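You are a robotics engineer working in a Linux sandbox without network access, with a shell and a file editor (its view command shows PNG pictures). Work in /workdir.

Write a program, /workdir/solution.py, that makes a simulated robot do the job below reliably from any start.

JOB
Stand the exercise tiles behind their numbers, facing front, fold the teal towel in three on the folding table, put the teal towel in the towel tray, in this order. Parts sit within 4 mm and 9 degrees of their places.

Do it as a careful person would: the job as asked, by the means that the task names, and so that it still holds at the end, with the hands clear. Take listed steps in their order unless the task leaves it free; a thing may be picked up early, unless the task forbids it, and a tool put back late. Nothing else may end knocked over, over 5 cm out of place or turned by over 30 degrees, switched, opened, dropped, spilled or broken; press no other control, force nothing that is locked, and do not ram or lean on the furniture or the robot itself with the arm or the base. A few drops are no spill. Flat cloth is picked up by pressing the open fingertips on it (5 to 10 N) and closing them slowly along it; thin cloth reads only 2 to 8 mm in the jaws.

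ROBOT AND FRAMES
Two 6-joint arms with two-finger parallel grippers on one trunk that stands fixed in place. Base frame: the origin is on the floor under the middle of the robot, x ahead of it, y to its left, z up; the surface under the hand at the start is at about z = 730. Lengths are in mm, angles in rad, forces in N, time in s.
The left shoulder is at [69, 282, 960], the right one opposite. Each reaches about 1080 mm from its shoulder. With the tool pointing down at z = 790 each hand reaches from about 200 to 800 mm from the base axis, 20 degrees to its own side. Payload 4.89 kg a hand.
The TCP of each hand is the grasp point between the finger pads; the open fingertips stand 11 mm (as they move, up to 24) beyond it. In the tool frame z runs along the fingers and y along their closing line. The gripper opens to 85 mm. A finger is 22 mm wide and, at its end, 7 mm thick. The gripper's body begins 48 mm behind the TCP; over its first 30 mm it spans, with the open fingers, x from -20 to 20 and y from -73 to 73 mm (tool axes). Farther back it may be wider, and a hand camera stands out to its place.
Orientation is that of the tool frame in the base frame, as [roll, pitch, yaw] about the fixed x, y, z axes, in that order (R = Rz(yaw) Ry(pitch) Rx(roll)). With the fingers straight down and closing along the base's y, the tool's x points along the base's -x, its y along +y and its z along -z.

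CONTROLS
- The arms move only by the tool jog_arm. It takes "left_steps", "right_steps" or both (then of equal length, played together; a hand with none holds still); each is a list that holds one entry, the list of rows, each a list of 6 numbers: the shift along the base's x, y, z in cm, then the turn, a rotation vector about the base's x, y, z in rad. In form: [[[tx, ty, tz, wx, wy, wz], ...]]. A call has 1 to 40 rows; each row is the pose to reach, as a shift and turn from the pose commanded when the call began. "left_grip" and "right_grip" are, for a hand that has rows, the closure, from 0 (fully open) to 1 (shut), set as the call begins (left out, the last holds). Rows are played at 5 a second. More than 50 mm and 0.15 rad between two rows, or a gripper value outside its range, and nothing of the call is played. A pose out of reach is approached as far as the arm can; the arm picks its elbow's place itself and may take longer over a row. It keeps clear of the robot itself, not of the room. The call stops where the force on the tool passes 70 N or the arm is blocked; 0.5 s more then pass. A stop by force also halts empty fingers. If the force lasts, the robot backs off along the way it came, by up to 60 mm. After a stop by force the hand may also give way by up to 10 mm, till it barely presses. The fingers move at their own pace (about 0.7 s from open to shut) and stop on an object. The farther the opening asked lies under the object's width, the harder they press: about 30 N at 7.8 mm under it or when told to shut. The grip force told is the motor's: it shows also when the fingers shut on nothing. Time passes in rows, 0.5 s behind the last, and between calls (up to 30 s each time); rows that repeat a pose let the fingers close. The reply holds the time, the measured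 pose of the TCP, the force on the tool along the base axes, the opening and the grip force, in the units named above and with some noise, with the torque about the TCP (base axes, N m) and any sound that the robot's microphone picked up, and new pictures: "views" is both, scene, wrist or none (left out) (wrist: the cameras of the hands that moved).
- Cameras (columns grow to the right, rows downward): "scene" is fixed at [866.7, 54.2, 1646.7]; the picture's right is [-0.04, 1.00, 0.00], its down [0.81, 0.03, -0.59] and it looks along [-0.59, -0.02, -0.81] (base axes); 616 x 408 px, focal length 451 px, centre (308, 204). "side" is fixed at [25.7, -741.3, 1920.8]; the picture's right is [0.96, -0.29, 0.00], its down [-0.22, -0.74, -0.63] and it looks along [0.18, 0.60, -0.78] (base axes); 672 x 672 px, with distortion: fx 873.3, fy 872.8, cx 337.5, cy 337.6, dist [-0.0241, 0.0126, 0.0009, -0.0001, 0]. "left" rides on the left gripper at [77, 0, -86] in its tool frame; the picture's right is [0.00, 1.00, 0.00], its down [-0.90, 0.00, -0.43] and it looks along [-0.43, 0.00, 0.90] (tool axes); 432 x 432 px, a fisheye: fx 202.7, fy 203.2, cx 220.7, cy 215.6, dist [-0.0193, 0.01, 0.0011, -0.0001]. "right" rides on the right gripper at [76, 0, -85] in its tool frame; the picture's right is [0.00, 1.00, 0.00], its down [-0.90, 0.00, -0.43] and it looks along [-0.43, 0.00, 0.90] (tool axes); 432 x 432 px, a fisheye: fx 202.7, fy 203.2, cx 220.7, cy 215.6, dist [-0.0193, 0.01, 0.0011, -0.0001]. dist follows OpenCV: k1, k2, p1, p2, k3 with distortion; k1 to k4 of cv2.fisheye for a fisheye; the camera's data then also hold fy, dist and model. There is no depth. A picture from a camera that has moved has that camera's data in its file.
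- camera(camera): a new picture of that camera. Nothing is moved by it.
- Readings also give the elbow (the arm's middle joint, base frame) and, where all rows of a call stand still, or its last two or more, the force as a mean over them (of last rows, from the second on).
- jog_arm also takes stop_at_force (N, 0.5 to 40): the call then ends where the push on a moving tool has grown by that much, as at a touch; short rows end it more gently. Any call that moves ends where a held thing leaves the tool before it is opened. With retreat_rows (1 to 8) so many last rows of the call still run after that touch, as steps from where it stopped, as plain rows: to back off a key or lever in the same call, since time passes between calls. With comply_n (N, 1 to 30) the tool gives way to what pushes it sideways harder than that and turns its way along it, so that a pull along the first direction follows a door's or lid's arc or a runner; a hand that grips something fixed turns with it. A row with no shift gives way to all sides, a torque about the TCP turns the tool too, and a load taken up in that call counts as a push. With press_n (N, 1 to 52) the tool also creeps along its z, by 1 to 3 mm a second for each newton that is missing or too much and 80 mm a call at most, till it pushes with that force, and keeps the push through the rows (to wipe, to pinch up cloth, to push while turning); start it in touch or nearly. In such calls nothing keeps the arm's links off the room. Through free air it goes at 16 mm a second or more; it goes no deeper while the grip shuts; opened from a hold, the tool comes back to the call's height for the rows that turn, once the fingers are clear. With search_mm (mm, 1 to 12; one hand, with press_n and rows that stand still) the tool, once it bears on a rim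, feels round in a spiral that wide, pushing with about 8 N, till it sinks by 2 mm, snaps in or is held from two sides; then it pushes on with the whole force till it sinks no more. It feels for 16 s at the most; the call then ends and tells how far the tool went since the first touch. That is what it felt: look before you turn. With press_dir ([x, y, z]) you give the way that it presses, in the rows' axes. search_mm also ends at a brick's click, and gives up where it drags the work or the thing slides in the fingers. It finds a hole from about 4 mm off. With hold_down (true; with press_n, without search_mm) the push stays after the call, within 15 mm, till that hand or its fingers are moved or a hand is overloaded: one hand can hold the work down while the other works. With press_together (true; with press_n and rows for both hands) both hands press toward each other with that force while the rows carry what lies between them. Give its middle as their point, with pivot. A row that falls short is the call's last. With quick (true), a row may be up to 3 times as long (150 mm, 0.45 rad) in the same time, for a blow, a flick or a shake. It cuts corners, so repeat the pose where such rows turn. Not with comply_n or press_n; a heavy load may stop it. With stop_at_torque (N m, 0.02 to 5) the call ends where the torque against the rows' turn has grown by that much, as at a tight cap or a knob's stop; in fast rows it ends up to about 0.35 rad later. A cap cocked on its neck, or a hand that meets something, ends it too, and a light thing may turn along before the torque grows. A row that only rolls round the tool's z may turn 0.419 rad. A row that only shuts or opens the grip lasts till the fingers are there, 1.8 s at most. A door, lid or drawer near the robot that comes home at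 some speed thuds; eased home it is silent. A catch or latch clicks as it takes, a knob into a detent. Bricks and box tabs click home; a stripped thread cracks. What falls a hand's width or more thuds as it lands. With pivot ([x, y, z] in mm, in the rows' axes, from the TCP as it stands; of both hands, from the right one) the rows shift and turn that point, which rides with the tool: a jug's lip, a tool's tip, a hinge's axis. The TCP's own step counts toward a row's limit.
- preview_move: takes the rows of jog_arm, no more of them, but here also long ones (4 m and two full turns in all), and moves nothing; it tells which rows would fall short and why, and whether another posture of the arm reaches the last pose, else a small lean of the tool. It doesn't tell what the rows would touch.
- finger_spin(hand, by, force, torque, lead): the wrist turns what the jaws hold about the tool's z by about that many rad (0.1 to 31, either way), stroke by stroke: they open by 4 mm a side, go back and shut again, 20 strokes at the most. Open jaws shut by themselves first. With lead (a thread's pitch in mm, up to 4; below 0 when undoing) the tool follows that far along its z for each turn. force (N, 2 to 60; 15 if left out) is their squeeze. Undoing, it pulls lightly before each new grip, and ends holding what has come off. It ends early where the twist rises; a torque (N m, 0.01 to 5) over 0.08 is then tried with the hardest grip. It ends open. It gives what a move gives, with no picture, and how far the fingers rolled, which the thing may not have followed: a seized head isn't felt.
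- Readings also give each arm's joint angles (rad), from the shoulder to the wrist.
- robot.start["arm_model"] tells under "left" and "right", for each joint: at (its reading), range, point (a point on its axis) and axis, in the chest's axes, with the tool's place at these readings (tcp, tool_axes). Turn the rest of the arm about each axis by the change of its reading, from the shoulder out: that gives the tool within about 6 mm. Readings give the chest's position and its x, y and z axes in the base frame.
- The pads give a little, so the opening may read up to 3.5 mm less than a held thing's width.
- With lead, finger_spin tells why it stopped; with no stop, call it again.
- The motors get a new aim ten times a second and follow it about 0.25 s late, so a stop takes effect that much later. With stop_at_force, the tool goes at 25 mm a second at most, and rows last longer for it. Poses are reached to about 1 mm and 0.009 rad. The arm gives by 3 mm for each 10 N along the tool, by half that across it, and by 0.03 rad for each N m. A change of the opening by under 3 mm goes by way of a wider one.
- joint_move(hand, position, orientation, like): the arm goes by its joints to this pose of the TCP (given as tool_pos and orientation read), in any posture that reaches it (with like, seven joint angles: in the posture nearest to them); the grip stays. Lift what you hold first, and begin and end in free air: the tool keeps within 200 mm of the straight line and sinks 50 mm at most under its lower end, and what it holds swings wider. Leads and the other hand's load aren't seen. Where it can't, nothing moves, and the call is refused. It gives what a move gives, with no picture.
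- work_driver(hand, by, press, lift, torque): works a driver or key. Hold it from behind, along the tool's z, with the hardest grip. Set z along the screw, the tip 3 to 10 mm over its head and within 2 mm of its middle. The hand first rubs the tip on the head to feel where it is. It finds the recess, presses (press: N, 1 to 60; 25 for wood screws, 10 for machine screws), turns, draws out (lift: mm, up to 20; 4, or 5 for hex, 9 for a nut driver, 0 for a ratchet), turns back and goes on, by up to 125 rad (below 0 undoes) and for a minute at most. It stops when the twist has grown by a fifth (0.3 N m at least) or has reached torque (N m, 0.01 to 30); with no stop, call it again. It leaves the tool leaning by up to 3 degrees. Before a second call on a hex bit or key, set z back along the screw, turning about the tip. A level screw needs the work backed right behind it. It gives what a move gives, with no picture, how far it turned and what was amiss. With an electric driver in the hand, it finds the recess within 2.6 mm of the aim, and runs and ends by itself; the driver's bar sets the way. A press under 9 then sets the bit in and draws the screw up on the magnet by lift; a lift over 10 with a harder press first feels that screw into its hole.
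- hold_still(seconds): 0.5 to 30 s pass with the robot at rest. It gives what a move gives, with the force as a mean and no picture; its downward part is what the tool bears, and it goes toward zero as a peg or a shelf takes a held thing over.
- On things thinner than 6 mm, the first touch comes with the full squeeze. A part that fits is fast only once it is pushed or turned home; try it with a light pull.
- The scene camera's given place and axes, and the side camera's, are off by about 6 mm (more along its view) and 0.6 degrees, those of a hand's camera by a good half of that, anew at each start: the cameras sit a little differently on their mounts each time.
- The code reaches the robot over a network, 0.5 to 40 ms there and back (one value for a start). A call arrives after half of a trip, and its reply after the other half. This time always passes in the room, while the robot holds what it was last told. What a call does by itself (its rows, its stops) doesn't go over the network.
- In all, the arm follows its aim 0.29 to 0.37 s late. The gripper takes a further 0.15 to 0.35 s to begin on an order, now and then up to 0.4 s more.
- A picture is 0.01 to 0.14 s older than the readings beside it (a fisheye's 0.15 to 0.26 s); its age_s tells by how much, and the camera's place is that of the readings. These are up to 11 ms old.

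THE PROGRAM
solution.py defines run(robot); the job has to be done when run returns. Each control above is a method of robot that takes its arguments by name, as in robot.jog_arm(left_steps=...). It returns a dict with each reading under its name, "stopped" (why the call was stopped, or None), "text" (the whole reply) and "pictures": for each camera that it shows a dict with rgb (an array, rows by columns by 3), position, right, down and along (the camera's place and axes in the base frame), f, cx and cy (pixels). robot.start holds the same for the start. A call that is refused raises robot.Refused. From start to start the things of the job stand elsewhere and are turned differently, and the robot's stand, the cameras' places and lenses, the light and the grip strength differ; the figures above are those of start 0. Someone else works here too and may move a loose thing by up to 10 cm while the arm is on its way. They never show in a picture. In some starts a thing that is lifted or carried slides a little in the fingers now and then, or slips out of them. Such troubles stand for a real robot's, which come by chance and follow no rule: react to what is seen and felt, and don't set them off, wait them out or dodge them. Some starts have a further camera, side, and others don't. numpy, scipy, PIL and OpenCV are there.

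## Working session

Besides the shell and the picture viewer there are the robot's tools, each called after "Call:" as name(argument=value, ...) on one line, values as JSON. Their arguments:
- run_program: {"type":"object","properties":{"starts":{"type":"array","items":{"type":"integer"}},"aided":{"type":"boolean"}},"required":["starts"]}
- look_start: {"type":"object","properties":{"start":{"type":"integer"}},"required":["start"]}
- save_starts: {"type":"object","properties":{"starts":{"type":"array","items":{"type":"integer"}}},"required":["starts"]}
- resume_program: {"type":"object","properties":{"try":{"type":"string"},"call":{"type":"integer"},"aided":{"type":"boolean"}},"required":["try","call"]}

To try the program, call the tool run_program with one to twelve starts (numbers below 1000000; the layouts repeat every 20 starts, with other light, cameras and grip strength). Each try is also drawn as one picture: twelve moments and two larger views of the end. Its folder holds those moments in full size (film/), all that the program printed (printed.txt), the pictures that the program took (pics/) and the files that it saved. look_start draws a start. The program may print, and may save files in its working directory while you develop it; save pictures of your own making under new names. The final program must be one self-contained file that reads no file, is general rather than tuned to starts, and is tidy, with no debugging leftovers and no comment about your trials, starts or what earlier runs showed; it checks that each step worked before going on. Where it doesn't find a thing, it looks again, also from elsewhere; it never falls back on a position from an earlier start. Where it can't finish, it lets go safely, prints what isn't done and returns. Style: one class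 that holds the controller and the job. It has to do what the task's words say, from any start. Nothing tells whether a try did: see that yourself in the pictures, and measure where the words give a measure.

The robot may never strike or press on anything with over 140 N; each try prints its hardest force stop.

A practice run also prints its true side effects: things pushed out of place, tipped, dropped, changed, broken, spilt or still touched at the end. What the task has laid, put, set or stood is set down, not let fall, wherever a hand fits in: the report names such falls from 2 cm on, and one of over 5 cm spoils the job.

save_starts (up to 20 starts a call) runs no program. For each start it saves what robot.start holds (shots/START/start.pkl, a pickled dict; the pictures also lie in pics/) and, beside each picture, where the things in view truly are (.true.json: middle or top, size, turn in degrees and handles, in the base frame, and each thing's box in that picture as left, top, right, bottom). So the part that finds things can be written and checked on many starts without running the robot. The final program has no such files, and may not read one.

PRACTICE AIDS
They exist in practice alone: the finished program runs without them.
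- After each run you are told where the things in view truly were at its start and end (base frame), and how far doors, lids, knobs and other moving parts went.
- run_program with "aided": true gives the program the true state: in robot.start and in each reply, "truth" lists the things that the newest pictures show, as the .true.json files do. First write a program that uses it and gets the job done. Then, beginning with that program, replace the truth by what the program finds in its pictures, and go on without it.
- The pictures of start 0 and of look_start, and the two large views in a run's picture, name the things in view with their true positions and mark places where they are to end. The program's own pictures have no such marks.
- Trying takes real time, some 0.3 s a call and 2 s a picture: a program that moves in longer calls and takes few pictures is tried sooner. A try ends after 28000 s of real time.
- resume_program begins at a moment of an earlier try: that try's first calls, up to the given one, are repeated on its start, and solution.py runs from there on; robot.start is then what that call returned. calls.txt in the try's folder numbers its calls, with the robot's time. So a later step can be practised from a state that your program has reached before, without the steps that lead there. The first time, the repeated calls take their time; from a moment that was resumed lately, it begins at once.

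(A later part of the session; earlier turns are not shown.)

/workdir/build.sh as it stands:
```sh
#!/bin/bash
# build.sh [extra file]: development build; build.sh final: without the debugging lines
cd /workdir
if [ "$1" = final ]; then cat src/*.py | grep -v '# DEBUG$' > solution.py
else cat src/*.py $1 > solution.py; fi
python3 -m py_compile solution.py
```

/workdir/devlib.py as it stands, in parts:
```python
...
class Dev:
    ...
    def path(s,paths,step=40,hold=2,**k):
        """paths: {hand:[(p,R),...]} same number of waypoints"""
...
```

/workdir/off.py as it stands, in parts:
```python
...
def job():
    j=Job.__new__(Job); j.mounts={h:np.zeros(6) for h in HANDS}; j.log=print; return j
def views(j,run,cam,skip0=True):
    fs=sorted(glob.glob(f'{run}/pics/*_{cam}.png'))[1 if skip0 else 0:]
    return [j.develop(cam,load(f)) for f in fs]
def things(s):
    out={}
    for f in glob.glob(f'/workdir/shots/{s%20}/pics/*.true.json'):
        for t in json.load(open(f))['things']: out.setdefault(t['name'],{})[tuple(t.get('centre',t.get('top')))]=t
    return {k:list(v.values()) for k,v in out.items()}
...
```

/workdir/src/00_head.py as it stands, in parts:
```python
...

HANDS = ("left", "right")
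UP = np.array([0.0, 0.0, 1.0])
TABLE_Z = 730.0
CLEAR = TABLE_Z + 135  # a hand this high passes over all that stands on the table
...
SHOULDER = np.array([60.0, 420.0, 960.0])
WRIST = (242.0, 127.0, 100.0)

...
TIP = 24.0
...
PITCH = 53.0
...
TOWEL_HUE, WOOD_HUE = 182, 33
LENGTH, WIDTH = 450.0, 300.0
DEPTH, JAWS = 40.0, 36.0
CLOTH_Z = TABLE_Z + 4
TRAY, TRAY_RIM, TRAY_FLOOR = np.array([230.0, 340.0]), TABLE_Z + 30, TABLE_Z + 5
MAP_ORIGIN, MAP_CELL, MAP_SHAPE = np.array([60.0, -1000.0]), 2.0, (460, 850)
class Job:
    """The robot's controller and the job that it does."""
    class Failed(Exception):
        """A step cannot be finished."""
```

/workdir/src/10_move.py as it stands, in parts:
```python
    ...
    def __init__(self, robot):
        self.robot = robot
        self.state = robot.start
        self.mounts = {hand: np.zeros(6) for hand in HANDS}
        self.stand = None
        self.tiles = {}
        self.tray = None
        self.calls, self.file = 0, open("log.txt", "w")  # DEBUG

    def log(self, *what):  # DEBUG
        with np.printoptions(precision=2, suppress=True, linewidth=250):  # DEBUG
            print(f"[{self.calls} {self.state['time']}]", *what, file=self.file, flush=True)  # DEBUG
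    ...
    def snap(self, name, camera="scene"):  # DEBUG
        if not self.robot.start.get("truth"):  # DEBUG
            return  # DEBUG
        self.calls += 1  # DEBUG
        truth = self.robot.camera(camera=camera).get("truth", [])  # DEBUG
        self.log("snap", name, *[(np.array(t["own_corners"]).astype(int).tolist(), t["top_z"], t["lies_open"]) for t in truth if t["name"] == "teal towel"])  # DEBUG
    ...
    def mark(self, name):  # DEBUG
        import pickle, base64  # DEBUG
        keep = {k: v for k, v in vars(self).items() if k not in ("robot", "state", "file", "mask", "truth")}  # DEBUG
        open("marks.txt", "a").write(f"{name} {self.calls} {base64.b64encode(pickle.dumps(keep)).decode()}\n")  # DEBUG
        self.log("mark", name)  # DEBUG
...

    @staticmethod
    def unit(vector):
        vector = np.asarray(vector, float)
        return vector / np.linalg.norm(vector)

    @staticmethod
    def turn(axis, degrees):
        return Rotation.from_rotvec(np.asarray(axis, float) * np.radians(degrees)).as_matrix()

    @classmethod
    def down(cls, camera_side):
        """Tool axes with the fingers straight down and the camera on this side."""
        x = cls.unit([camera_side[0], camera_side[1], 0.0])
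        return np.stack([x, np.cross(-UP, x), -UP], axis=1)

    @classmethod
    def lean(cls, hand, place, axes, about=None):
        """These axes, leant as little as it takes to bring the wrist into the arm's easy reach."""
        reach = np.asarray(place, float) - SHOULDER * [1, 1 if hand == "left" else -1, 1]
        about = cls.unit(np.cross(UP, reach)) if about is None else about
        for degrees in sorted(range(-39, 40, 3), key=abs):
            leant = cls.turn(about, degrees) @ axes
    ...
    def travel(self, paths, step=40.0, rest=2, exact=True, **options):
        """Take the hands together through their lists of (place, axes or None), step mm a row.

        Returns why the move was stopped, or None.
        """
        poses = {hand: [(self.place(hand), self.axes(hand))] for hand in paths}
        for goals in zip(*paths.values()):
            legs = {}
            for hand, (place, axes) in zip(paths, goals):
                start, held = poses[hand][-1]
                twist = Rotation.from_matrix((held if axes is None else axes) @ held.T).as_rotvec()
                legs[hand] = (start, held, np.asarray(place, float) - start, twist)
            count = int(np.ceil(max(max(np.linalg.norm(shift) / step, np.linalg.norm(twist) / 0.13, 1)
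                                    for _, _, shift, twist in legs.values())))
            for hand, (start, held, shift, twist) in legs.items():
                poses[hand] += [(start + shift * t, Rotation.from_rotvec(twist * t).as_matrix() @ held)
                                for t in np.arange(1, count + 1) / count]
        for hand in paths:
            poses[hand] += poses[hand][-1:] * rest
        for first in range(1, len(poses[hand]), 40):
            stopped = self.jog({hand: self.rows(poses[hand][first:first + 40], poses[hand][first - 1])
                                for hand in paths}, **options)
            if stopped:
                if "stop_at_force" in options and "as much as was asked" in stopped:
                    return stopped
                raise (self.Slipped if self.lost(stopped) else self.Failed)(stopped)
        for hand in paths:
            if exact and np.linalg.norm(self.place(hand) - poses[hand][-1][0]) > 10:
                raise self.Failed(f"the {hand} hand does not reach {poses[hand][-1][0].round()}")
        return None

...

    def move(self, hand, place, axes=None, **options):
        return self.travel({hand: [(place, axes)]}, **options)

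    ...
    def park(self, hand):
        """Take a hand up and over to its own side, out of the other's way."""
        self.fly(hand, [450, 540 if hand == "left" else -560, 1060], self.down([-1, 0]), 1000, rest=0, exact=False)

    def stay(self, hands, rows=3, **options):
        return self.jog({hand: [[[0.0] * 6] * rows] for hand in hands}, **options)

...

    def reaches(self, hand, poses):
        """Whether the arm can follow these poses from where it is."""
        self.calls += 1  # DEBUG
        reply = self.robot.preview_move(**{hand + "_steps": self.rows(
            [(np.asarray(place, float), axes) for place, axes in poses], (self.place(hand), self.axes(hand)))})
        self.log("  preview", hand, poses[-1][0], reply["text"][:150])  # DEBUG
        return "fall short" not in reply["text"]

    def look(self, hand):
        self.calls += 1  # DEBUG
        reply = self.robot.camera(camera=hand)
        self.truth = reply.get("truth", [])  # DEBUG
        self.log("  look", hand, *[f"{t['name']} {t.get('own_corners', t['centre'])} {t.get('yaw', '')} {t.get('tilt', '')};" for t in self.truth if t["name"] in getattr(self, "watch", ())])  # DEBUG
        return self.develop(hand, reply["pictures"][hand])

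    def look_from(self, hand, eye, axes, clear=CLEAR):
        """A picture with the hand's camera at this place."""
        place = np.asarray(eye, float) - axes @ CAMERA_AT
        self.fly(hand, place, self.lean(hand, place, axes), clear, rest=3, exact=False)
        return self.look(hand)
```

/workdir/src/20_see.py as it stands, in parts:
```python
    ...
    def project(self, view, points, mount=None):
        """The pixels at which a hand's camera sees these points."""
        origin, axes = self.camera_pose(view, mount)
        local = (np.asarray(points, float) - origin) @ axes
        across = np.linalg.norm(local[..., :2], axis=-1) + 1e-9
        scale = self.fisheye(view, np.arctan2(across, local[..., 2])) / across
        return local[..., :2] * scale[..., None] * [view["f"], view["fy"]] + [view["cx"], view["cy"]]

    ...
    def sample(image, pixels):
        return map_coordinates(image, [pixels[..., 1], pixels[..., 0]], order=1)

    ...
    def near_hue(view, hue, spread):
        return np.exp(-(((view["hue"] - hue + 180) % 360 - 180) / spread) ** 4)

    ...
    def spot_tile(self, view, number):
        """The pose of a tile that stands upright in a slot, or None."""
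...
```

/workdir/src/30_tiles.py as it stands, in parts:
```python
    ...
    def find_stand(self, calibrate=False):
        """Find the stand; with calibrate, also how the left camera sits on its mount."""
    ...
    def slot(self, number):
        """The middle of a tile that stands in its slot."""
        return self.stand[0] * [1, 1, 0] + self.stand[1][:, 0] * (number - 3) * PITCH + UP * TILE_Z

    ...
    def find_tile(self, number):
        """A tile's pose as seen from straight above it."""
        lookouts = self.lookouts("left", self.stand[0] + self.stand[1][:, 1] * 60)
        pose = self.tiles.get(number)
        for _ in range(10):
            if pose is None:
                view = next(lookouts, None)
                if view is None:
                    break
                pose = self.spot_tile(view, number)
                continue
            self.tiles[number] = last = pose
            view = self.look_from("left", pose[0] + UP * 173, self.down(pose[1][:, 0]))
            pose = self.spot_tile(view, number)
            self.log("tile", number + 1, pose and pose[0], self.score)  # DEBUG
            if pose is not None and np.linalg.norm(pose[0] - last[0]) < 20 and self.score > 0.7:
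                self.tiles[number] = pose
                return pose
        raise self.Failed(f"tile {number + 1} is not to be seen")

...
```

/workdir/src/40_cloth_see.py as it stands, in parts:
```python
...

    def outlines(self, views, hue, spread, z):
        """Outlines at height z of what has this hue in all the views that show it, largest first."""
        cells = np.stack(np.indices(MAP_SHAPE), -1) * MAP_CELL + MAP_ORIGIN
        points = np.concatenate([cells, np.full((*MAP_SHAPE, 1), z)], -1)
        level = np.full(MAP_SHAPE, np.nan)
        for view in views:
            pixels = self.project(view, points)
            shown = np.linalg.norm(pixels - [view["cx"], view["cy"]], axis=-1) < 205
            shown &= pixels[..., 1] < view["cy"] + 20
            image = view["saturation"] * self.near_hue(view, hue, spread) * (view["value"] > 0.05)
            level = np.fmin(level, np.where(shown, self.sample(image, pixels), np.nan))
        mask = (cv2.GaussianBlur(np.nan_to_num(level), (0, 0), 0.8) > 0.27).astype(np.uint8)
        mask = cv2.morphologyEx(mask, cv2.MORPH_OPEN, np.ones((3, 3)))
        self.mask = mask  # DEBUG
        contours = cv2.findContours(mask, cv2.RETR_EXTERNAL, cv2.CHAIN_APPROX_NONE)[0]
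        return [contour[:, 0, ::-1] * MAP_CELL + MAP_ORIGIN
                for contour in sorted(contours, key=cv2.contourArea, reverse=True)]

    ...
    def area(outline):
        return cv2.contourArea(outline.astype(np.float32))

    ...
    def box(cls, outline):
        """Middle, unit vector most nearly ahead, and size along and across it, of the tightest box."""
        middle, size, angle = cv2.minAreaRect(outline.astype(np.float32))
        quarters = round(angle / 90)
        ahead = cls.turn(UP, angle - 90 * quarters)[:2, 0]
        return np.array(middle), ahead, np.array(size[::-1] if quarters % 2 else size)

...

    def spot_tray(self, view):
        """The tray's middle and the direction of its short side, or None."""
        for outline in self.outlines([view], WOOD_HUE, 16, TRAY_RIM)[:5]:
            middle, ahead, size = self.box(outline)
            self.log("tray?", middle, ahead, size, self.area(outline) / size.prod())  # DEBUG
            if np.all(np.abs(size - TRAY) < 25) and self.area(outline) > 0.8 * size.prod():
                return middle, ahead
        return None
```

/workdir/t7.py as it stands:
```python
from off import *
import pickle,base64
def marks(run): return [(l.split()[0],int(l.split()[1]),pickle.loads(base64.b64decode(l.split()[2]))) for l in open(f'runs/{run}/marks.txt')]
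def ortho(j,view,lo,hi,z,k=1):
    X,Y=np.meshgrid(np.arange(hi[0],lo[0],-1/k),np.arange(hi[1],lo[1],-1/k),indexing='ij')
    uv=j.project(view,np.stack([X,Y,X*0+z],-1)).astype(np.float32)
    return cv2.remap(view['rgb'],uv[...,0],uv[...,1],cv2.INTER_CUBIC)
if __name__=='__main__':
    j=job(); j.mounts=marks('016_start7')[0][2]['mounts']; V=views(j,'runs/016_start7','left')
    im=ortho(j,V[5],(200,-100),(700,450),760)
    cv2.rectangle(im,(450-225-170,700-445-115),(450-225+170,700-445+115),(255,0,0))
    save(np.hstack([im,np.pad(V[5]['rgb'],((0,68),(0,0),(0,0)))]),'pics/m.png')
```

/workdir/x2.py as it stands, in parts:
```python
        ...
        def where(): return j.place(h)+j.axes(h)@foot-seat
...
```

```bash
cd /workdir && python3 - <<'EOF'
import re
def sub(f,a,b):
    s=open(f).read(); assert s.count(a)==1,(f,a,s.count(a)); open(f,'w').write(s.replace(a,b))
sub('src/00_head.py','WRIST = (242.0, 127.0, 100.0)','WRIST = (242.0, 133.0, 100.0)')
sub('src/00_head.py','DEPTH, JAWS = 40.0, 36.0','BITE, MARGIN, JAWS = 34.0, 14.0, 44.0  # cloth taken into a pinch, its way from the corner, the opening')
sub('src/00_head.py','        self.tray = None\n','        self.tray = self.front = None\n        self.side = np.inf\n')
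sub('src/10_move.py','''    @classmethod
    def lean(cls, hand, place, axes, about=None):
        """These axes, leant as little as it takes to bring the wrist into the arm's easy reach."""
        reach = np.asarray(place, float) - SHOULDER * [1, 1 if hand == "left" else -1, 1]
''','''    @staticmethod
    def bearing(vector):
        return np.degrees(np.arctan2(vector[1], vector[0]))

    @staticmethod
    def reach(hand, place):
        return np.asarray(place, float) - SHOULDER * [1, SIDE[hand], 1]

    @classmethod
    def heading(cls, hand, place, axes):
        """The camera's bearing, counted without a jump over the range in which the wrist can roll."""
        wrist = cls.reach(hand, place) - axes[:, 2] * WRIST[0]
        arm = cls.bearing(wrist) + SIDE[hand] * np.degrees(np.arcsin(min(WRIST[1] / np.hypot(*wrist[:2]), 1)))
        roll = (cls.bearing(axes[:, 0]) - arm) % 360 - 180
        return arm + roll, roll

    @classmethod
    def lean(cls, hand, place, axes, about=None):
        """These axes, leant as little as it takes to bring the wrist into the arm's easy reach."""
        reach = cls.reach(hand, place)
''')
sub('src/00_head.py','HANDS = ("left", "right")\n','HANDS = ("left", "right")\nSIDE = {"left": 1, "right": -1}\n')
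sub('src/10_move.py','''                twist = Rotation.from_matrix((held if axes is None else axes) @ held.T).as_rotvec()
                legs[hand] = (start, held, np.asarray(place, float) - start, twist)
            count = int(np.ceil(max(max(np.linalg.norm(shift) / step, np.linalg.norm(twist) / 0.13, 1)
                                    for _, _, shift, twist in legs.values())))
            for hand, (start, held, shift, twist) in legs.items():
                poses[hand] += [(start + shift * t, Rotation.from_rotvec(twist * t).as_matrix() @ held)
                                for t in np.arange(1, count + 1) / count]
''','''                axes = held if axes is None else axes
                spin = self.heading(hand, place, axes)[0] - self.heading(hand, start, held)[0]
                tilt = Rotation.from_matrix(axes @ (self.turn(UP, spin) @ held).T).as_rotvec()
                legs[hand] = (start, held, np.asarray(place, float) - start, spin, tilt)
            count = int(np.ceil(max(max(np.linalg.norm(shift) / step, 1,
                                        (np.radians(abs(spin)) + np.linalg.norm(tilt)) / 0.14)
                                    for _, _, shift, spin, tilt in legs.values())))
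            for hand, (start, held, shift, spin, tilt) in legs.items():
                poses[hand] += [(start + shift * t,
                                 Rotation.from_rotvec(tilt * t).as_matrix() @ self.turn(UP, spin * t) @ held)
                                for t in np.arange(1, count + 1) / count]
''')
sub('src/10_move.py','''                raise (self.Slipped if self.lost(stopped) else self.Failed)(stopped)''','''                raise (self.Slipped if "left the tool" in stopped else self.Failed)(stopped)''')
sub('src/10_move.py','''    @staticmethod
    def lost(stopped):
        return "force" not in stopped and "blocked" not in stopped

''','')
s=open('src/10_move.py').read(); a=s.index('    def reaches('); b=s.index('    def look(self'); open('src/10_move.py','w').write(s[:a]+s[b:])
sub('src/30_tiles.py','''                self.tiles[number] = pose
                return pose''','''                self.tiles[number] = pose
                self.side = min(self.side, pose[0][1] - PITCH / 2 - 5)
                return pose''')
sub('src/40_cloth_see.py','''    def outlines(self, views, hue, spread, z):
        """Outlines at height z of what has this hue in all the views that show it, largest first."""
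        cells = np.stack(np.indices(MAP_SHAPE), -1) * MAP_CELL + MAP_ORIGIN
        points = np.concatenate([cells, np.full((*MAP_SHAPE, 1), z)], -1)
        level = np.full(MAP_SHAPE, np.nan)
        for view in views:
            pixels = self.project(view, points)
            shown = np.linalg.norm(pixels - [view["cx"], view["cy"]], axis=-1) < 205
            shown &= pixels[..., 1] < view["cy"] + 20
            image = view["saturation"] * self.near_hue(view, hue, spread) * (view["value"] > 0.05)
            level = np.fmin(level, np.where(shown, self.sample(image, pixels), np.nan))
        mask = (cv2.GaussianBlur(np.nan_to_num(level), (0, 0), 0.8) > 0.27).astype(np.uint8)
''','''    def chart(self, view, image, z):
        """An image laid out on the map of the table at height z; nan where the view shows nothing."""
        cells = np.stack(np.indices(MAP_SHAPE), -1) * MAP_CELL + MAP_ORIGIN
        pixels = self.project(view, np.concatenate([cells, np.full((*MAP_SHAPE, 1), z)], -1))
        shown = np.linalg.norm(pixels - [view["cx"], view["cy"]], axis=-1) < 205
        return np.where(shown & (pixels[..., 1] < view["cy"] + 20), self.sample(image, pixels), np.nan)

    def outlines(self, chart, least):
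        """Outlines of where a chart is above this level, largest first."""
        mask = (cv2.GaussianBlur(np.nan_to_num(chart), (0, 0), 0.8) > least).astype(np.uint8)
''')
s=open('src/40_cloth_see.py').read(); a=s.index('    def spot_tray(')
open('src/40_cloth_see.py','w').write(s[:a]+'''    def spot_towel(self, views):
        """The outline of the largest thing that is teal in all the views that show it, or None."""
        charts = [self.chart(view, view["saturation"] * self.near_hue(view, TOWEL_HUE, 25) * (view["value"] > 0.05),
                             CLOTH_Z) for view in views]
        outlines = self.outlines(np.fmin.reduce(charts), 0.27)
        return outlines[0] if outlines and self.area(outlines[0]) > 12000 else None

    def spot_tray(self, view):
        """The tray's middle and the direction of its short side, or None."""
        chart = self.chart(view, view["chroma"] * self.near_hue(view, WOOD_HUE, 16), TRAY_RIM)
        for outline in self.outlines(chart, 0.16)[:5]:
            middle, ahead, size = self.box(cv2.convexHull(outline.astype(np.float32))[:, 0])
            self.log("tray?", middle, ahead, size, self.area(outline) / size.prod())  # DEBUG
            if np.all(np.abs(size - TRAY) < [70, 25]):
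                return middle, ahead, np.all(np.abs(size - TRAY) < 14)
        return None

    def spot_front(self, view):
        """The x of the table's near edge: where the dark floor gives way to its white top."""
        chart = self.chart(view, view["value"] - 2 * view["chroma"], TABLE_Z)
        last = int((self.tray[0][0] - TRAY[0] / 2 - MAP_ORIGIN[0]) / MAP_CELL)
        rise = np.diff(chart[:last + 1], axis=0)
        shown = np.isfinite(rise)
        rise = np.where(shown, rise, 0).sum(1) / np.maximum(shown.sum(1), 100)
        return MAP_ORIGIN[0] + MAP_CELL * (gaussian_filter1d(rise, 1).argmax() + 0.5)

''')
EOF
cat > src/50_towel.py <<'EOF'
    # ------------------------------------------------------------------ towel

    def look_down(self, spot):
        return self.look_from("left", (spot[0], max(spot[1], -330), 1100), self.down([-1, 0]), 950)

    def find_tray(self):
        """Find the tray, and the table's near edge before it."""
        spots = [(380, 170), (450, 50), (450, 300), (330, 50), (330, 300), (560, 170), (400, -200)]
        for spot in [self.tray[0]] * bool(self.tray) + spots:
            for _ in range(3):
                view = self.look_down(spot)
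                tray = self.spot_tray(view)
                if tray is None:
                    break
                middle, ahead, whole = tray
                if whole and np.linalg.norm(middle - spot) < 70:
                    self.tray = middle, ahead
                    self.front = self.front or self.spot_front(view)
                    self.log("tray", self.tray, "front", self.front)  # DEBUG
                    return
                spot = middle
        raise self.Failed("the tray is not to be seen")

    def find_towel(self, near):
        """The towel's outline, from two places above it."""
        for spot in (near, (450, -200), (450, 100), (600, -300), (300, -300)):
            for _ in range(3):
                outline = self.spot_towel([self.look_down(np.add(spot, shift)) for shift in ((30, 90), (-30, -20))])
                if outline is None:
                    break
                middle, ahead, size = self.box(outline)
                self.log("towel", middle, ahead, size, round(self.area(outline)), round(self.area(outline) / size.prod(), 3))  # DEBUG
                if np.linalg.norm(middle - spot) < 90:
                    return outline
                spot = middle
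        raise self.Failed("the towel is not to be seen")

    def bed(self, neat):
        """The middle of the towel's near edge when it is laid: beside the other things, in reach of both hands."""
        x = np.clip(360, self.front + 65, self.front + (100 if neat else 150))
        y = min(self.tray[0][1] - TRAY[1] / 2, self.slot(6)[1] - 30, self.side) - 50 - WIDTH / 2
        reach = self.reach("right", (x + 10, y - WIDTH / 2 + MARGIN, 0))
        off_shoulder = np.sqrt(max(290 ** 2 - reach[0] ** 2, 0))
        return np.array([x, y - reach[1] - off_shoulder if abs(reach[1]) < off_shoulder else y])

    def choose_corners(self, outline):
        """The two corners, left and right, that look most like the ends of a short edge near the robot."""
        def rating(pair):
            run = abs(pair[0]["run"] - pair[1]["run"])
            apart = np.linalg.norm(pair[0]["tip"] - pair[1]["tip"])
            return (pair[0]["flaw"] + pair[1]["flaw"] + min(abs(min(run, pair[0]["round"] - run) - WIDTH + 8) / 12, 8)
                    + 50 * (apart < 190) + (pair[0]["tip"][0] + pair[1]["tip"][0]) / 150)

        corners = self.corners(outline)
        self.log("corners", *[(c["tip"].round().tolist(), round(c["angle"]), round(float(c["flaw"]), 1)) for c in corners])  # DEBUG
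        pair = min(itertools.combinations(corners, 2), key=rating)
        return sorted(pair, key=lambda corner: -corner["tip"][1] - 0.3 * corner["tip"][0])

    def bites(self, pair):
        """For each hand, where to pinch the edge between two corners, and the way into the cloth there."""
        bites = {}
        for hand, corner, other in zip(HANDS, pair, pair[::-1]):
            forward = int((other["run"] - corner["run"]) % corner["round"] < corner["round"] / 2)
            along, across = corner["edges"][forward], corner["edges"][1 - forward]
            inward = self.unit(across - along * (across @ along))
            place = corner["tip"] + along * MARGIN + inward * (BITE - JAWS / 2)
            overhang = self.front + 10 + abs(inward[0]) * JAWS / 2 - place[0]
            bites[hand] = place + along * np.clip(overhang / max(along[0], 0.3), 0, 90), inward
        return bites

    def grips(self, bites, goals):
        """Each hand's upright axes for its bite, and for its goal (place, degrees turned)."""
        grips = {}
        for hand, (place, inward) in bites.items():
            goal, spin = goals[hand]

            def strain(axes):
                heading, roll = self.heading(hand, (*place, TABLE_Z), axes)
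                turned = self.turn(UP, spin) @ axes
                reached, last_roll = self.heading(hand, goal, turned)
                return (max(abs(roll), abs(last_roll)) + abs(reached - heading - spin)
                        + 30 * (turned[1, 0] * SIDE[hand] < 0))

            grips[hand] = min((self.down(side * np.cross(UP, [*inward, 0])) for side in (-1, 1)), key=strain)
        return grips

    def pinch(self, bites, grips, level=TABLE_Z, jaws=JAWS):
        """Press the fingertips on the cloth and close them along it; True if both hands have it."""
        paths = {}
        for hand, (place, inward) in bites.items():
            middle = np.array([*place, level + TIP])
            axes = self.lean(hand, middle, grips[hand], np.r_[inward, 0])
            paths[hand] = [(middle + UP * height, axes) for height in (190, 70, 10)]
        self.travel({hand: path[:1] for hand, path in paths.items()}, rest=0, opening=jaws, exact=False)
        self.travel({hand: path[1:2] for hand, path in paths.items()})
        self.travel({hand: path[2:] for hand, path in paths.items()}, step=6, stop_at_force=10)
        press = dict(press_n=7, press_dir=[0, 0, -1])
        self.stay(bites, 8, **press)
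        for opening in (jaws / 2, 0):
            self.stay(bites, 3, opening=opening, **press)
        return self.holding()

    def holding(self):
        return all(self.opening(hand) > 1.5 for hand in HANDS)

    def carry(self, grips, stations, span, **options):
        """Take the held edge's middle through stations (x, y, z), the hands apart by the vector span."""
        paths = {}
        for hand in HANDS:
            places = [np.array(station, float) + np.r_[span, 0] * SIDE[hand] / 2 for station in stations]
            paths[hand] = [(place, self.lean(hand, place, grips[hand])) for place in places]
        return self.travel(paths, **{"step": 25, **options})

    def release(self, sweep=(0, 0, 0)):
        self.stay(HANDS, 4, opening=30)
        self.travel({hand: [(self.place(hand) + sweep, None), (self.place(hand) + sweep + UP * 130, None)]
                     for hand in HANDS}, step=20, rest=0, exact=False)
        self.snap("released")  # DEBUG
        self.park("right")

    def lay_out(self, pair, neat):
        """Lift the towel by two corners, let it hang open, and lay it down with the held third folded back."""
        bites = self.bites(pair)
        line = bites["left"][0] - bites["right"][0]
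        twist, span = 90 - self.bearing(line), np.linalg.norm(line) - 4
        x, y = self.bed(neat)
        top = TABLE_Z + TIP + LENGTH - BITE + (12 if neat else 50)
        self.log("bed", x, y, bites, twist, span)  # DEBUG
        spins = {hand: twist + (90 - self.bearing(inward) - twist) % 180 - 90 for hand, (_, inward) in bites.items()}
        grips = self.grips(bites, {hand: ((x - 35, y + SIDE[hand] * 135, top), spins[hand]) for hand in HANDS})
        if not self.pinch(bites, grips):
            self.release()
            return False
        self.snap("pinched")  # DEBUG
        self.travel({hand: [(self.place(hand) + UP * 90, None)] for hand in HANDS}, step=20, rest=0)
        middle = (self.place("left") + self.place("right")) / 2
        paths = {hand: [] for hand in HANDS}
        for share, hand in itertools.product((1 / 3, 2 / 3, 1), HANDS):
            place = (middle * (1 - share) + np.array([x - 35, y, top]) * share
                     + self.turn(UP, twist * (share - 1))[:, 1] * SIDE[hand] * span / 2)
            paths[hand].append((place, self.lean(hand, place, self.turn(UP, spins[hand] * share) @ grips[hand])))
        self.travel(paths, step=25)
        grips = {hand: self.turn(UP, spins[hand]) @ grips[hand] for hand in HANDS}
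        self.carry(grips, [(x - 35, y, top)], (0, LENGTH), step=2, stop_at_force=3)
        span = (0, self.place("left")[1] - self.place("right")[1] - 3)
        self.carry(grips, [(x - 35, y, top)], span, rest=5)
        self.log("span", span)  # DEBUG
        self.snap("hanging")  # DEBUG
        self.carry(grips, [(x - 35, y, TABLE_Z + 440), (x + 110, y, TABLE_Z + 310), (x + 285, y, TABLE_Z + 170)], span, step=20)
        self.snap("laid")  # DEBUG
        end = x + (196 if neat else 160)
        self.carry(grips, [(end + 55, y, TABLE_Z + 130), (end + 15, y, TABLE_Z + 80), (end, y, TABLE_Z + 40)], span, step=15)
        self.release()
        return True

    def fold_over(self, outline):
        """Fold the near third over the other two."""
        middle, ahead, size = self.box(outline)
        bites = self.bites(self.choose_corners(outline))
        grips = self.grips(bites, {hand: ((*place + ahead * 270, TABLE_Z), 0) for hand, (place, _) in bites.items()})
        if not self.pinch(bites, grips):
            self.release()
            return False
        self.snap("pinched")  # DEBUG
        self.grips_, self.boxed = grips, (middle, ahead, size)  # DEBUG
        self.mark("fold")  # DEBUG
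        start = (self.place("left") + self.place("right"))[:2] / 2
        span = np.array([-ahead[1], ahead[0]]) * (np.linalg.norm(self.place("left") - self.place("right")) - 2)
        end = middle + ahead * (size[0] / 2 - 25)
        arc = [(0.03, 30), (0.15, 75), (0.35, 110), (0.55, 115), (0.8, 90), (0.95, 55), (1, 35)]
        self.carry(grips, [(*start + (end - start) * share, TABLE_Z + TIP + height) for share, height in arc], span, step=15)
        self.snap("folded")  # DEBUG
        self.release()
        return True

EOF
cat > x3.py <<'EOF'

def run(robot):
    j = Job(robot); j.watch=("teal towel",)
    try:
        j.park("right"); v=j.find_stand(True)
        for n in range(7):
            p=j.spot_tile(v,n)
            if p is not None: j.side=min(j.side,p[0][1]-32)
        j.find_tray()
        o=j.find_towel(j.tray[0]-[0,370])
        j.mark("seen")
        for k in range(2):
            j.lay_out(j.choose_corners(o),k>0)
            o=j.find_towel(j.bed(k>0)+[150,0])
            j.o=o; j.mark("laid%d"%k)
        j.fold_over(o)
        j.o=j.find_towel(j.bed(True)+[220,0]); j.mark("folded")
    except (j.Failed, j.Slipped) as e:
        print("FAILED", repr(e), j.calls)
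EOF
./build.sh x3.py; cat > t8.py <<'EOF'
from t7 import *
for s in (0,2,7):
    j=job(); j.mounts=marks(f'016_start{s}')[0][2]['mounts']; V=views(j,f'runs/016_start{s}','left')
    for v in V[5:8]:
        t=j.spot_tray(v)
        j.tray=(np.array(things(s)['towel tray'][0]['top'][:2]),0); print(s,t,j.spot_front(v))
    o=j.spot_towel(V[6:8]); j.front=j.tray[0][0]-145; b=j.bites(j.choose_corners(o)); print(b)
EOF
python3 t8.py | cut -c1-250
```

```text
tray? [346. 173.] [1. 0.] [236. 334.] 0.9639703643560337Traceback (most recent call last):
  File "<stdin>", line 6, in <module>
  File "<stdin>", line 3, in sub
AssertionError: ('src/00_head.py', '        self.tray = None\n', 0)
Traceback (most recent call last):
  File "/workdir/t8.py", line 6, in <module>
    j.tray=(np.array(things(s)['towel tray'][0]['top'][:2]),0); print(s,t,j.spot_front(v))
                                                                          ^^^^^^^^^^^^
AttributeError: 'Job' object has no attribute 'spot_front'
```

```bash
cd /workdir && cat > ed.py <<'EOF'
def sub(f,a,b):
    f='/workdir/src/'+f; s=open(f).read(); assert s.count(a)==1,(f,a,s.count(a)); open(f,'w').write(s.replace(a,b))
def cut(f,a,b,new=''):
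    """replace from marker a up to marker b (None: the end)"""
    f='/workdir/src/'+f; s=open(f).read(); i=s.index(a); k=len(s) if b is None else s.index(b,i+1); open(f,'w').write(s[:i]+new+s[k:])
EOF
python3 - <<'EOF'
from ed import *
sub('10_move.py','        self.tray = None\n','        self.tray = self.front = None\n        self.side = np.inf\n')
sub('10_move.py','''    @classmethod
    def lean(cls, hand, place, axes, about=None):
        """These axes, leant as little as it takes to bring the wrist into the arm's easy reach."""
        reach = np.asarray(place, float) - SHOULDER * [1, 1 if hand == "left" else -1, 1]
''','''    @staticmethod
    def bearing(vector):
        return np.degrees(np.arctan2(vector[1], vector[0]))

    @staticmethod
    def reach(hand, place):
        return np.asarray(place, float) - SHOULDER * [1, SIDE[hand], 1]

    @classmethod
    def heading(cls, hand, place, axes):
        """The camera's bearing, counted without a jump over the range in which the wrist can roll, and that roll."""
        wrist = cls.reach(hand, place) - axes[:, 2] * WRIST[0]
        arm = cls.bearing(wrist) + SIDE[hand] * np.degrees(np.arcsin(min(WRIST[1] / np.hypot(*wrist[:2]), 1)))
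        roll = (cls.bearing(axes[:, 0]) - arm) % 360 - 180
        return arm + roll, roll

    @classmethod
    def lean(cls, hand, place, axes, about=None):
        """These axes, leant as little as it takes to bring the wrist into the arm's easy reach."""
        reach = cls.reach(hand, place)
''')
sub('00_head.py','HANDS = ("left", "right")\n','HANDS = ("left", "right")\nSIDE = {"left": 1, "right": -1}\n')
cut('10_move.py','                twist = Rotation.from_matrix((held if','        for hand in paths:\n            poses[hand] += poses','''                axes = held if axes is None else axes
                spin = self.heading(hand, place, axes)[0] - self.heading(hand, start, held)[0]
                tilt = Rotation.from_matrix(axes @ (self.turn(UP, spin) @ held).T).as_rotvec()
                legs[hand] = (start, held, np.asarray(place, float) - start, spin, tilt)
            count = int(np.ceil(max(max(np.linalg.norm(shift) / step, 1,
                                        (np.radians(abs(spin)) + np.linalg.norm(tilt)) / 0.14)
                                    for _, _, shift, spin, tilt in legs.values())))
            for hand, (start, held, shift, spin, tilt) in legs.items():
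                poses[hand] += [(start + shift * t,
                                 Rotation.from_rotvec(tilt * t).as_matrix() @ self.turn(UP, spin * t) @ held)
                                for t in np.arange(1, count + 1) / count]
''')
sub('10_move.py','''self.lost(stopped) else''','''"left the tool" in stopped else''')
cut('10_move.py','    @staticmethod\n    def lost(','    def move(')
cut('10_move.py','    def reaches(','    def look(self')
sub('30_tiles.py','''                self.tiles[number] = pose
                return pose''','''                self.tiles[number] = pose
                self.side = min(self.side, pose[0][1] - PITCH / 2 - 5)
                return pose''')
cut('40_cloth_see.py','    def outlines(','        mask = cv2.morphologyEx(mask, cv2.MORPH_OPEN','''    def chart(self, view, image, z):
        """An image laid out on the map of the table at height z; nan where the view shows nothing."""
        cells = np.stack(np.indices(MAP_SHAPE), -1) * MAP_CELL + MAP_ORIGIN
        pixels = self.project(view, np.concatenate([cells, np.full((*MAP_SHAPE, 1), z)], -1))
        shown = np.linalg.norm(pixels - [view["cx"], view["cy"]], axis=-1) < 205
        return np.where(shown & (pixels[..., 1] < view["cy"] + 20), self.sample(image, pixels), np.nan)

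    def outlines(self, chart, least):
        """Outlines of where a chart is above this level, largest first."""
        mask = (cv2.GaussianBlur(np.nan_to_num(chart), (0, 0), 0.8) > least).astype(np.uint8)
''')
cut('40_cloth_see.py','    def spot_tray(',None,'''    def spot_towel(self, views):
        """The outline of the largest thing that is teal in all the views that show it, or None."""
        charts = [self.chart(view, view["saturation"] * self.near_hue(view, TOWEL_HUE, 25) * (view["value"] > 0.05),
                             CLOTH_Z) for view in views]
        outlines = self.outlines(np.fmin.reduce(charts), 0.27)
        return outlines[0] if outlines and self.area(outlines[0]) > 12000 else None

    def spot_tray(self, view):
        """The tray's middle, the direction of its short side and whether all of it shows; or None."""
        chart = self.chart(view, view["chroma"] * self.near_hue(view, WOOD_HUE, 16), TRAY_RIM)
        for outline in self.outlines(chart, 0.16)[:5]:
            middle, ahead, size = self.box(outline)
            self.log("tray?", middle, ahead, size, self.area(outline) / size.prod())  # DEBUG
            if np.all(np.abs(size - TRAY) < [70, 25]) and self.area(outline) > 0.7 * size.prod():
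                return middle, ahead, np.all(np.abs(size - TRAY) < 14)
        return None

    def spot_front(self, view):
        """The x of the table's near edge: where the dark floor gives way to its white top."""
        chart = self.chart(view, view["value"] - 2 * view["chroma"], TABLE_Z)
        last = int((self.tray[0][0] - TRAY[0] / 2 - MAP_ORIGIN[0]) / MAP_CELL)
        rise = np.diff(chart[:last + 1], axis=0)
        shown = np.isfinite(rise)
        rise = np.where(shown, rise, 0).sum(1) / np.maximum(shown.sum(1), 100)
        return MAP_ORIGIN[0] + MAP_CELL * (gaussian_filter1d(rise, 1).argmax() + 0.5)

''')
EOF
./build.sh x3.py; python3 t8.py | cut -c1-250
```

```text
tray? [344. 174.] [1. 0.] [228. 336.] 0.9040048036758563
0 (array([344., 174.]), array([1., 0.]), np.True_) 191.0
tray? [344.53 167.61] [1.   0.01] [228.44 346.84] 0.6539054900683914
tray? [ 622. -783.] [1. 0.] [44. 58.] 0.7100313479623824
tray? [504. 193.] [1. 0.] [24. 46.] 0.907608695652174
tray? [621.99 339.63] [ 0.94 -0.35] [15.68 92.93] 0.6312267356274424
tray? [612.  -3.] [1. 0.] [20. 54.] 0.7833333333333333
0 None 191.0
tray? [345. 152.] [1. 0.] [230. 328.] 0.6630699893955462
tray? [502. 183.] [1. 0.] [24. 66.] 0.7853535353535354
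tray? [500. 127.] [1. 0.] [24. 22.] 0.5492424242424242
tray? [ 571. -858.] [1. 0.] [14. 20.] 0.7285714285714285
0 None 191.0
corners ([403.0, -306.0], 126, 5.7) ([454.0, -269.0], 110, 3.1) ([440.0, -80.0], 65, 2.1) ([173.0, -145.0], 92, 0.6)
{'left': (array([425.64, -92.  ]), array([-0., -1.])), 'right': (array([ 226.04, -105.72]), array([ 0.73, -0.68]))}
tray? [394.  76.] [1. 0.] [228. 336.] 0.9065113553454854
2 (array([394.,  76.]), array([1., 0.]), np.True_) 239.0
tray? [392.58  71.26] [1.   0.01] [229.68 345.27] 0.8042164989104701
2 (array([392.58,  71.26]), array([1.  , 0.01]), np.True_) 241.0
tray? [392.  55.] [1. 0.] [228. 326.] 0.7206705413841352
2 (array([392.,  55.]), array([1., 0.]), np.False_) 239.0
corners ([506.0, -367.0], 107, 2.6) ([493.0, -179.0], 62, 2.3) ([224.0, -243.0], 95, 1.3)
{'left': (array([ 478.97, -190.74]), array([-0.03, -1.  ])), 'right': (array([ 276.42, -202.24]), array([ 0.75, -0.67]))}
tray? [435.24 224.16] [ 1.   -0.01] [213.92 338.07] 0.9242868449708236
7 (array([435.24, 224.16]), array([ 1.  , -0.01]), np.False_) 291.0
tray? [440. 221.] [1. 0.] [236. 346.] 0.937028509846184
7 (array([440., 221.]), array([1., 0.]), np.True_) 291.0
tray? [434. 217.] [1. 0.] [248. 354.] 0.8934985326373465
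7 (array([434., 217.]), array([1., 0.]), np.False_) 289.0
corners ([507.0, -256.0], 124, 5.6) ([559.0, -219.0], 104, 2.4) ([545.0, -32.0], 66, 2.1) ([270.0, -94.0], 87, 0.5)
{'left': (array([529.96, -42.58]), array([-0.09, -1.  ])), 'right': (array([325.32, -56.41]), array([ 0.7 , -0.72]))}
```

```bash
cd /workdir && python3 - <<'EOF'
from ed import *
sub('40_cloth_see.py','self.area(outline) > 0.7 * size.prod()','self.area(outline) > 0.5 * size.prod()')
sub('50_towel.py','self.front + 65, self.front + (100 if neat else 150)','self.front + 70, self.front + (110 if neat else 160)')
sub('50_towel.py','overhang = self.front + 10 +','overhang = self.front + 14 +')
EOF
./build.sh x3.py
```

```text
(no output)
```

Call:
run_program(starts=[0,2,16,14], aided=true)

```text
start 0: the program crashed; ended at 18 s after 11 calls; force stops 0; side effects: none; picture: runs/018_start0/film.png
truly, at the start (base frame, mm): exercise stand middle [517.0, 91.0, 743.0], turned -92.0 degrees; exercise tile middle [605.0, 93.0, 777.0], turned -92.0 degrees; exercise tile middle [601.0, -13.0, 777.0], turned -92.0 degrees; exercise tile middle [612.0, 305.0, 777.0], turned -92.0 degrees; exercise tile middle [603.0, 40.0, 777.0], turned -92.0 degrees; exercise tile middle [610.0, 252.0, 777.0], turned -92.0 degrees; exercise tile middle [607.0, 146.0, 777.0], turned -92.0 degrees; exercise tile middle [609.0, 199.0, 777.0], turned -92.0 degrees; teal towel middle [351.0, -201.0, 750.0], its own corners [[349.0, -227.0, 733.0], [418.0, -303.0, 737.0], [436.0, -81.0, 743.0], [172.0, -141.0, 733.0]], 33% lying open; folding table top [585.0, -345.0, 730.0], turned -90.0 degrees; towel tray top [345.0, 175.0, 735.0], turned -90.0 degrees; thumb nut middle [637.0, 455.0, 737.0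], turned -90.0 degrees; press cap middle [688.0, 455.0, 738.0], turned -90.0 degrees; thumb nut middle [583.0, 455.0, 737.0], turned -90.0 degrees; press cap middle [736.0, 455.0, 738.0], turned -90.0 degrees; tile holder middle [603.0, 146.0, 743.0], turned -92.0 degrees
truly, at the end (base frame, mm): exercise stand middle [517.0, 91.0, 743.0], turned -92.0 degrees; exercise tile middle [605.0, 93.0, 777.0], turned -92.0 degrees; exercise tile middle [601.0, -13.0, 777.0], turned -92.0 degrees; exercise tile middle [612.0, 305.0, 777.0], turned -92.0 degrees; exercise tile middle [603.0, 40.0, 777.0], turned -92.0 degrees; exercise tile middle [610.0, 252.0, 777.0], turned -92.0 degrees; exercise tile middle [607.0, 146.0, 777.0], turned -92.0 degrees; exercise tile middle [609.0, 199.0, 777.0], turned -92.0 degrees; teal towel middle [351.0, -201.0, 750.0], its own corners [[349.0, -227.0, 733.0], [418.0, -303.0, 737.0], [436.0, -81.0, 743.0], [172.0, -141.0, 733.0]], 33% lying open; folding table top [585.0, -345.0, 730.0], turned -90.0 degrees; towel tray top [345.0, 175.0, 735.0], turned -90.0 degrees; tile holder middle [603.0, 146.0, 743.0], turned -92.0 degrees; towel tray middle [345.0, 175.0, 745.0], turned -90.0 degrees; thumb nut middle [529.0, 455.0, 737.0], turned -90.0 degrees; thumb nut middle [475.0, 455.0, 737.0], turned -90.0 degrees; thumb nut middle [583.0, 455.0, 737.0], turned -90.0 degrees
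Traceback (most recent call last):
  File "solution.py", line 915, in run
    j.find_tray()
    ~~~~~~~~~~~^^
  File "solution.py", line 740, in find_tray
    for spot in [self.tray[0]] * bool(self.tray) + spots:
                 ~~~~~~~~~^^^
TypeError: 'NoneType' object is not subscriptable

start 2: the program crashed; ended at 17 s after 11 calls; force stops 0; side effects: none; picture: runs/018_start2/film.png
truly, at the start (base frame, mm): exercise stand middle [592.0, 14.0, 743.0], turned -93.0 degrees; exercise tile middle [684.0, 15.0, 777.0], turned -90.0 degrees; exercise tile middle [684.0, -91.0, 777.0], turned -90.0 degrees; exercise tile middle [684.0, 227.0, 777.0], turned -90.0 degrees; exercise tile middle [684.0, -38.0, 777.0], turned -90.0 degrees; exercise tile middle [684.0, 174.0, 777.0], turned -90.0 degrees; exercise tile middle [684.0, 68.0, 777.0], turned -90.0 degrees; exercise tile middle [684.0, 121.0, 777.0], turned -90.0 degrees; teal towel middle [401.0, -301.0, 750.0], its own corners [[399.0, -327.0, 733.0], [468.0, -402.0, 737.0], [486.0, -181.0, 743.0], [222.0, -241.0, 733.0]], 33% lying open; folding table top [635.0, -445.0, 730.0], turned -90.0 degrees; towel tray top [395.0, 75.0, 735.0], turned -90.0 degrees; wash basket middle [869.0, -350.0, 772.0], turned -95.0 degrees; purple shorts middle [851.0, -478.0, 768.0], its own corners (two of the hem, then the upper outer ends) [[807.0, -464.0, 736.0], [805.0, -594.0, 736.0], [909.0, -602.0, 741.0], [947.0, -456.0, 737.0]], the middle of its top edge [865.0, -555.0, 736.0], 18% lying open; tile holder middle [680.0, 68.0, 743.0], turned -90.0 degrees; thumb nut middle [579.0, 355.0, 737.0], turned -90.0 degrees; thumb nut middle [525.0, 355.0, 737.0], turned -90.0 degrees
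truly, at the end (base frame, mm): exercise stand middle [592.0, 14.0, 743.0], turned -93.0 degrees; exercise tile middle [684.0, 15.0, 777.0], turned -90.0 degrees; exercise tile middle [684.0, -91.0, 777.0], turned -90.0 degrees; exercise tile middle [684.0, 227.0, 777.0], turned -90.0 degrees; exercise tile middle [684.0, -38.0, 777.0], turned -90.0 degrees; exercise tile middle [684.0, 174.0, 777.0], turned -90.0 degrees; exercise tile middle [684.0, 68.0, 777.0], turned -90.0 degrees; exercise tile middle [684.0, 121.0, 777.0], turned -90.0 degrees; teal towel middle [401.0, -301.0, 750.0], its own corners [[399.0, -327.0, 733.0], [468.0, -402.0, 737.0], [486.0, -181.0, 743.0], [222.0, -241.0, 733.0]], 33% lying open; folding table top [635.0, -445.0, 730.0], turned -90.0 degrees; towel tray top [395.0, 75.0, 735.0], turned -90.0 degrees; tile holder middle [680.0, 68.0, 743.0], turned -90.0 degrees; towel tray middle [395.0, 75.0, 745.0], turned -90.0 degrees; thumb nut middle [579.0, 355.0, 737.0], turned -90.0 degrees; thumb nut middle [525.0, 355.0, 737.0], turned -90.0 degrees; thumb nut middle [633.0, 355.0, 737.0], turned -90.0 degrees
Traceback (most recent call last):
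  File "solution.py", line 915, in run
    j.find_tray()
    ~~~~~~~~~~~^^
  File "solution.py", line 740, in find_tray
    for spot in [self.tray[0]] * bool(self.tray) + spots:
                 ~~~~~~~~~^^^
TypeError: 'NoneType' object is not subscriptable

start 16: the program crashed; ended at 18 s after 11 calls; force stops 0; side effects: none; picture: runs/018_start16/film.png
truly, at the start (base frame, mm): exercise stand middle [628.0, 86.0, 743.0], turned -85.0 degrees; exercise tile middle [723.0, 84.0, 777.0], turned -91.0 degrees; exercise tile middle [721.0, -22.0, 777.0], turned -91.0 degrees; exercise tile middle [727.0, 296.0, 777.0], turned -91.0 degrees; exercise tile middle [722.0, 31.0, 777.0], turned -91.0 degrees; exercise tile middle [726.0, 243.0, 777.0], turned -91.0 degrees; exercise tile middle [724.0, 137.0, 777.0], turned -91.0 degrees; exercise tile middle [725.0, 190.0, 777.0], turned -91.0 degrees; teal towel middle [451.0, -201.0, 750.0], its own corners [[449.0, -227.0, 733.0], [518.0, -303.0, 737.0], [536.0, -81.0, 743.0], [272.0, -141.0, 733.0]], 33% lying open; folding table top [685.0, -345.0, 730.0], turned -90.0 degrees; towel tray top [445.0, 175.0, 735.0], turned -90.0 degrees; thumb nut middle [629.0, 455.0, 737.0], turned -90.0 degrees; thumb nut middle [575.0, 455.0, 737.0], turned -90.0 degrees; thumb nut middle [683.0, 455.0, 737.0], turned -90.0 degrees; tile holder middle [720.0, 138.0, 743.0], turned -91.0 degrees; thumb nut middle [737.0, 455.0, 737.0], turned -90.0 degrees
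truly, at the end (base frame, mm): exercise stand middle [628.0, 86.0, 743.0], turned -85.0 degrees; exercise tile middle [723.0, 84.0, 777.0], turned -91.0 degrees; exercise tile middle [721.0, -22.0, 777.0], turned -91.0 degrees; exercise tile middle [727.0, 296.0, 777.0], turned -91.0 degrees; exercise tile middle [722.0, 31.0, 777.0], turned -91.0 degrees; exercise tile middle [726.0, 243.0, 777.0], turned -91.0 degrees; exercise tile middle [724.0, 137.0, 777.0], turned -91.0 degrees; exercise tile middle [725.0, 190.0, 777.0], turned -91.0 degrees; teal towel middle [451.0, -201.0, 750.0], its own corners [[449.0, -227.0, 733.0], [518.0, -303.0, 737.0], [536.0, -81.0, 743.0], [272.0, -141.0, 733.0]], 33% lying open; folding table top [685.0, -345.0, 730.0], turned -90.0 degrees; towel tray top [445.0, 175.0, 735.0], turned -90.0 degrees; tile holder middle [720.0, 138.0, 743.0], turned -91.0 degrees; towel tray middle [445.0, 175.0, 745.0], turned -90.0 degrees; thumb nut middle [629.0, 455.0, 737.0], turned -90.0 degrees; thumb nut middle [575.0, 455.0, 737.0], turned -90.0 degrees; thumb nut middle [683.0, 455.0, 737.0], turned -90.0 degrees
Traceback (most recent call last):
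  File "solution.py", line 915, in run
    j.find_tray()
    ~~~~~~~~~~~^^
  File "solution.py", line 740, in find_tray
    for spot in [self.tray[0]] * bool(self.tray) + spots:
                 ~~~~~~~~~^^^
TypeError: 'NoneType' object is not subscriptable

start 14: the program crashed; ended at 19 s after 11 calls; force stops 0; side effects: none; picture: runs/018_start14/film.png
truly, at the start (base frame, mm): exercise stand middle [517.0, 223.0, 743.0], turned -92.0 degrees; exercise tile middle [619.0, 195.0, 777.0], turned -87.0 degrees; exercise tile middle [624.0, 89.0, 777.0], turned -87.0 degrees; exercise tile middle [608.0, 406.0, 777.0], turned -87.0 degrees; exercise tile middle [621.0, 142.0, 777.0], turned -87.0 degrees; exercise tile middle [611.0, 353.0, 777.0], turned -87.0 degrees; exercise tile middle [616.0, 248.0, 777.0], turned -87.0 degrees; exercise tile middle [613.0, 300.0, 777.0], turned -87.0 degrees; teal towel middle [351.0, -101.0, 750.0], its own corners [[349.0, -127.0, 733.0], [418.0, -203.0, 737.0], [436.0, 19.0, 743.0], [172.0, -41.0, 733.0]], 33% lying open; folding table top [585.0, -245.0, 730.0], turned -90.0 degrees; towel tray top [345.0, 275.0, 735.0], turned -90.0 degrees; wash basket middle [799.0, -117.0, 772.0], turned -88.0 degrees; tile holder middle [612.0, 247.0, 743.0], turned -87.0 degrees; purple shorts middle [797.0, -247.0, 768.0], its own corners (two of the hem, then the upper outer ends) [[752.0, -238.0, 736.0], [765.0, -368.0, 736.0], [869.0, -363.0, 741.0], [890.0, -214.0, 737.0]], the middle of its top edge [820.0, -322.0, 736.0], 18% lying open; towel tray middle [345.0, 275.0, 745.0], turned -90.0 degrees; thumb nut middle [529.0, 555.0, 737.0], turned -90.0 degrees
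truly, at the end (base frame, mm): exercise stand middle [517.0, 223.0, 743.0], turned -92.0 degrees; exercise tile middle [619.0, 195.0, 777.0], turned -87.0 degrees; exercise tile middle [624.0, 89.0, 777.0], turned -87.0 degrees; exercise tile middle [608.0, 406.0, 777.0], turned -87.0 degrees; exercise tile middle [621.0, 142.0, 777.0], turned -87.0 degrees; exercise tile middle [611.0, 353.0, 777.0], turned -87.0 degrees; exercise tile middle [616.0, 248.0, 777.0], turned -87.0 degrees; exercise tile middle [613.0, 300.0, 777.0], turned -87.0 degrees; teal towel middle [351.0, -101.0, 750.0], its own corners [[349.0, -127.0, 733.0], [418.0, -203.0, 737.0], [436.0, 19.0, 743.0], [172.0, -41.0, 733.0]], 33% lying open; folding table top [585.0, -245.0, 730.0], turned -90.0 degrees; towel tray top [345.0, 275.0, 735.0], turned -90.0 degrees; tile holder middle [612.0, 247.0, 743.0], turned -87.0 degrees; towel tray middle [345.0, 275.0, 745.0], turned -90.0 degrees; thumb nut middle [475.0, 555.0, 737.0], turned -90.0 degrees; thumb nut middle [529.0, 555.0, 737.0], turned -90.0 degrees; thumb nut middle [583.0, 555.0, 737.0], turned -90.0 degrees
Traceback (most recent call last):
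  File "solution.py", line 915, in run
    j.find_tray()
    ~~~~~~~~~~~^^
  File "solution.py", line 740, in find_tray
    for spot in [self.tray[0]] * bool(self.tray) + spots:
                 ~~~~~~~~~^^^
TypeError: 'NoneType' object is not subscriptable
```

```bash
cd /workdir && python3 - <<'EOF'
from ed import *
sub('50_towel.py','[self.tray[0]] * bool(self.tray) + spots:','([self.tray[0]] if self.tray else []) + spots:')
EOF
./build.sh x3.py; python3 -m pyflakes solution.py 2>/dev/null
```

```text
(no output)
```

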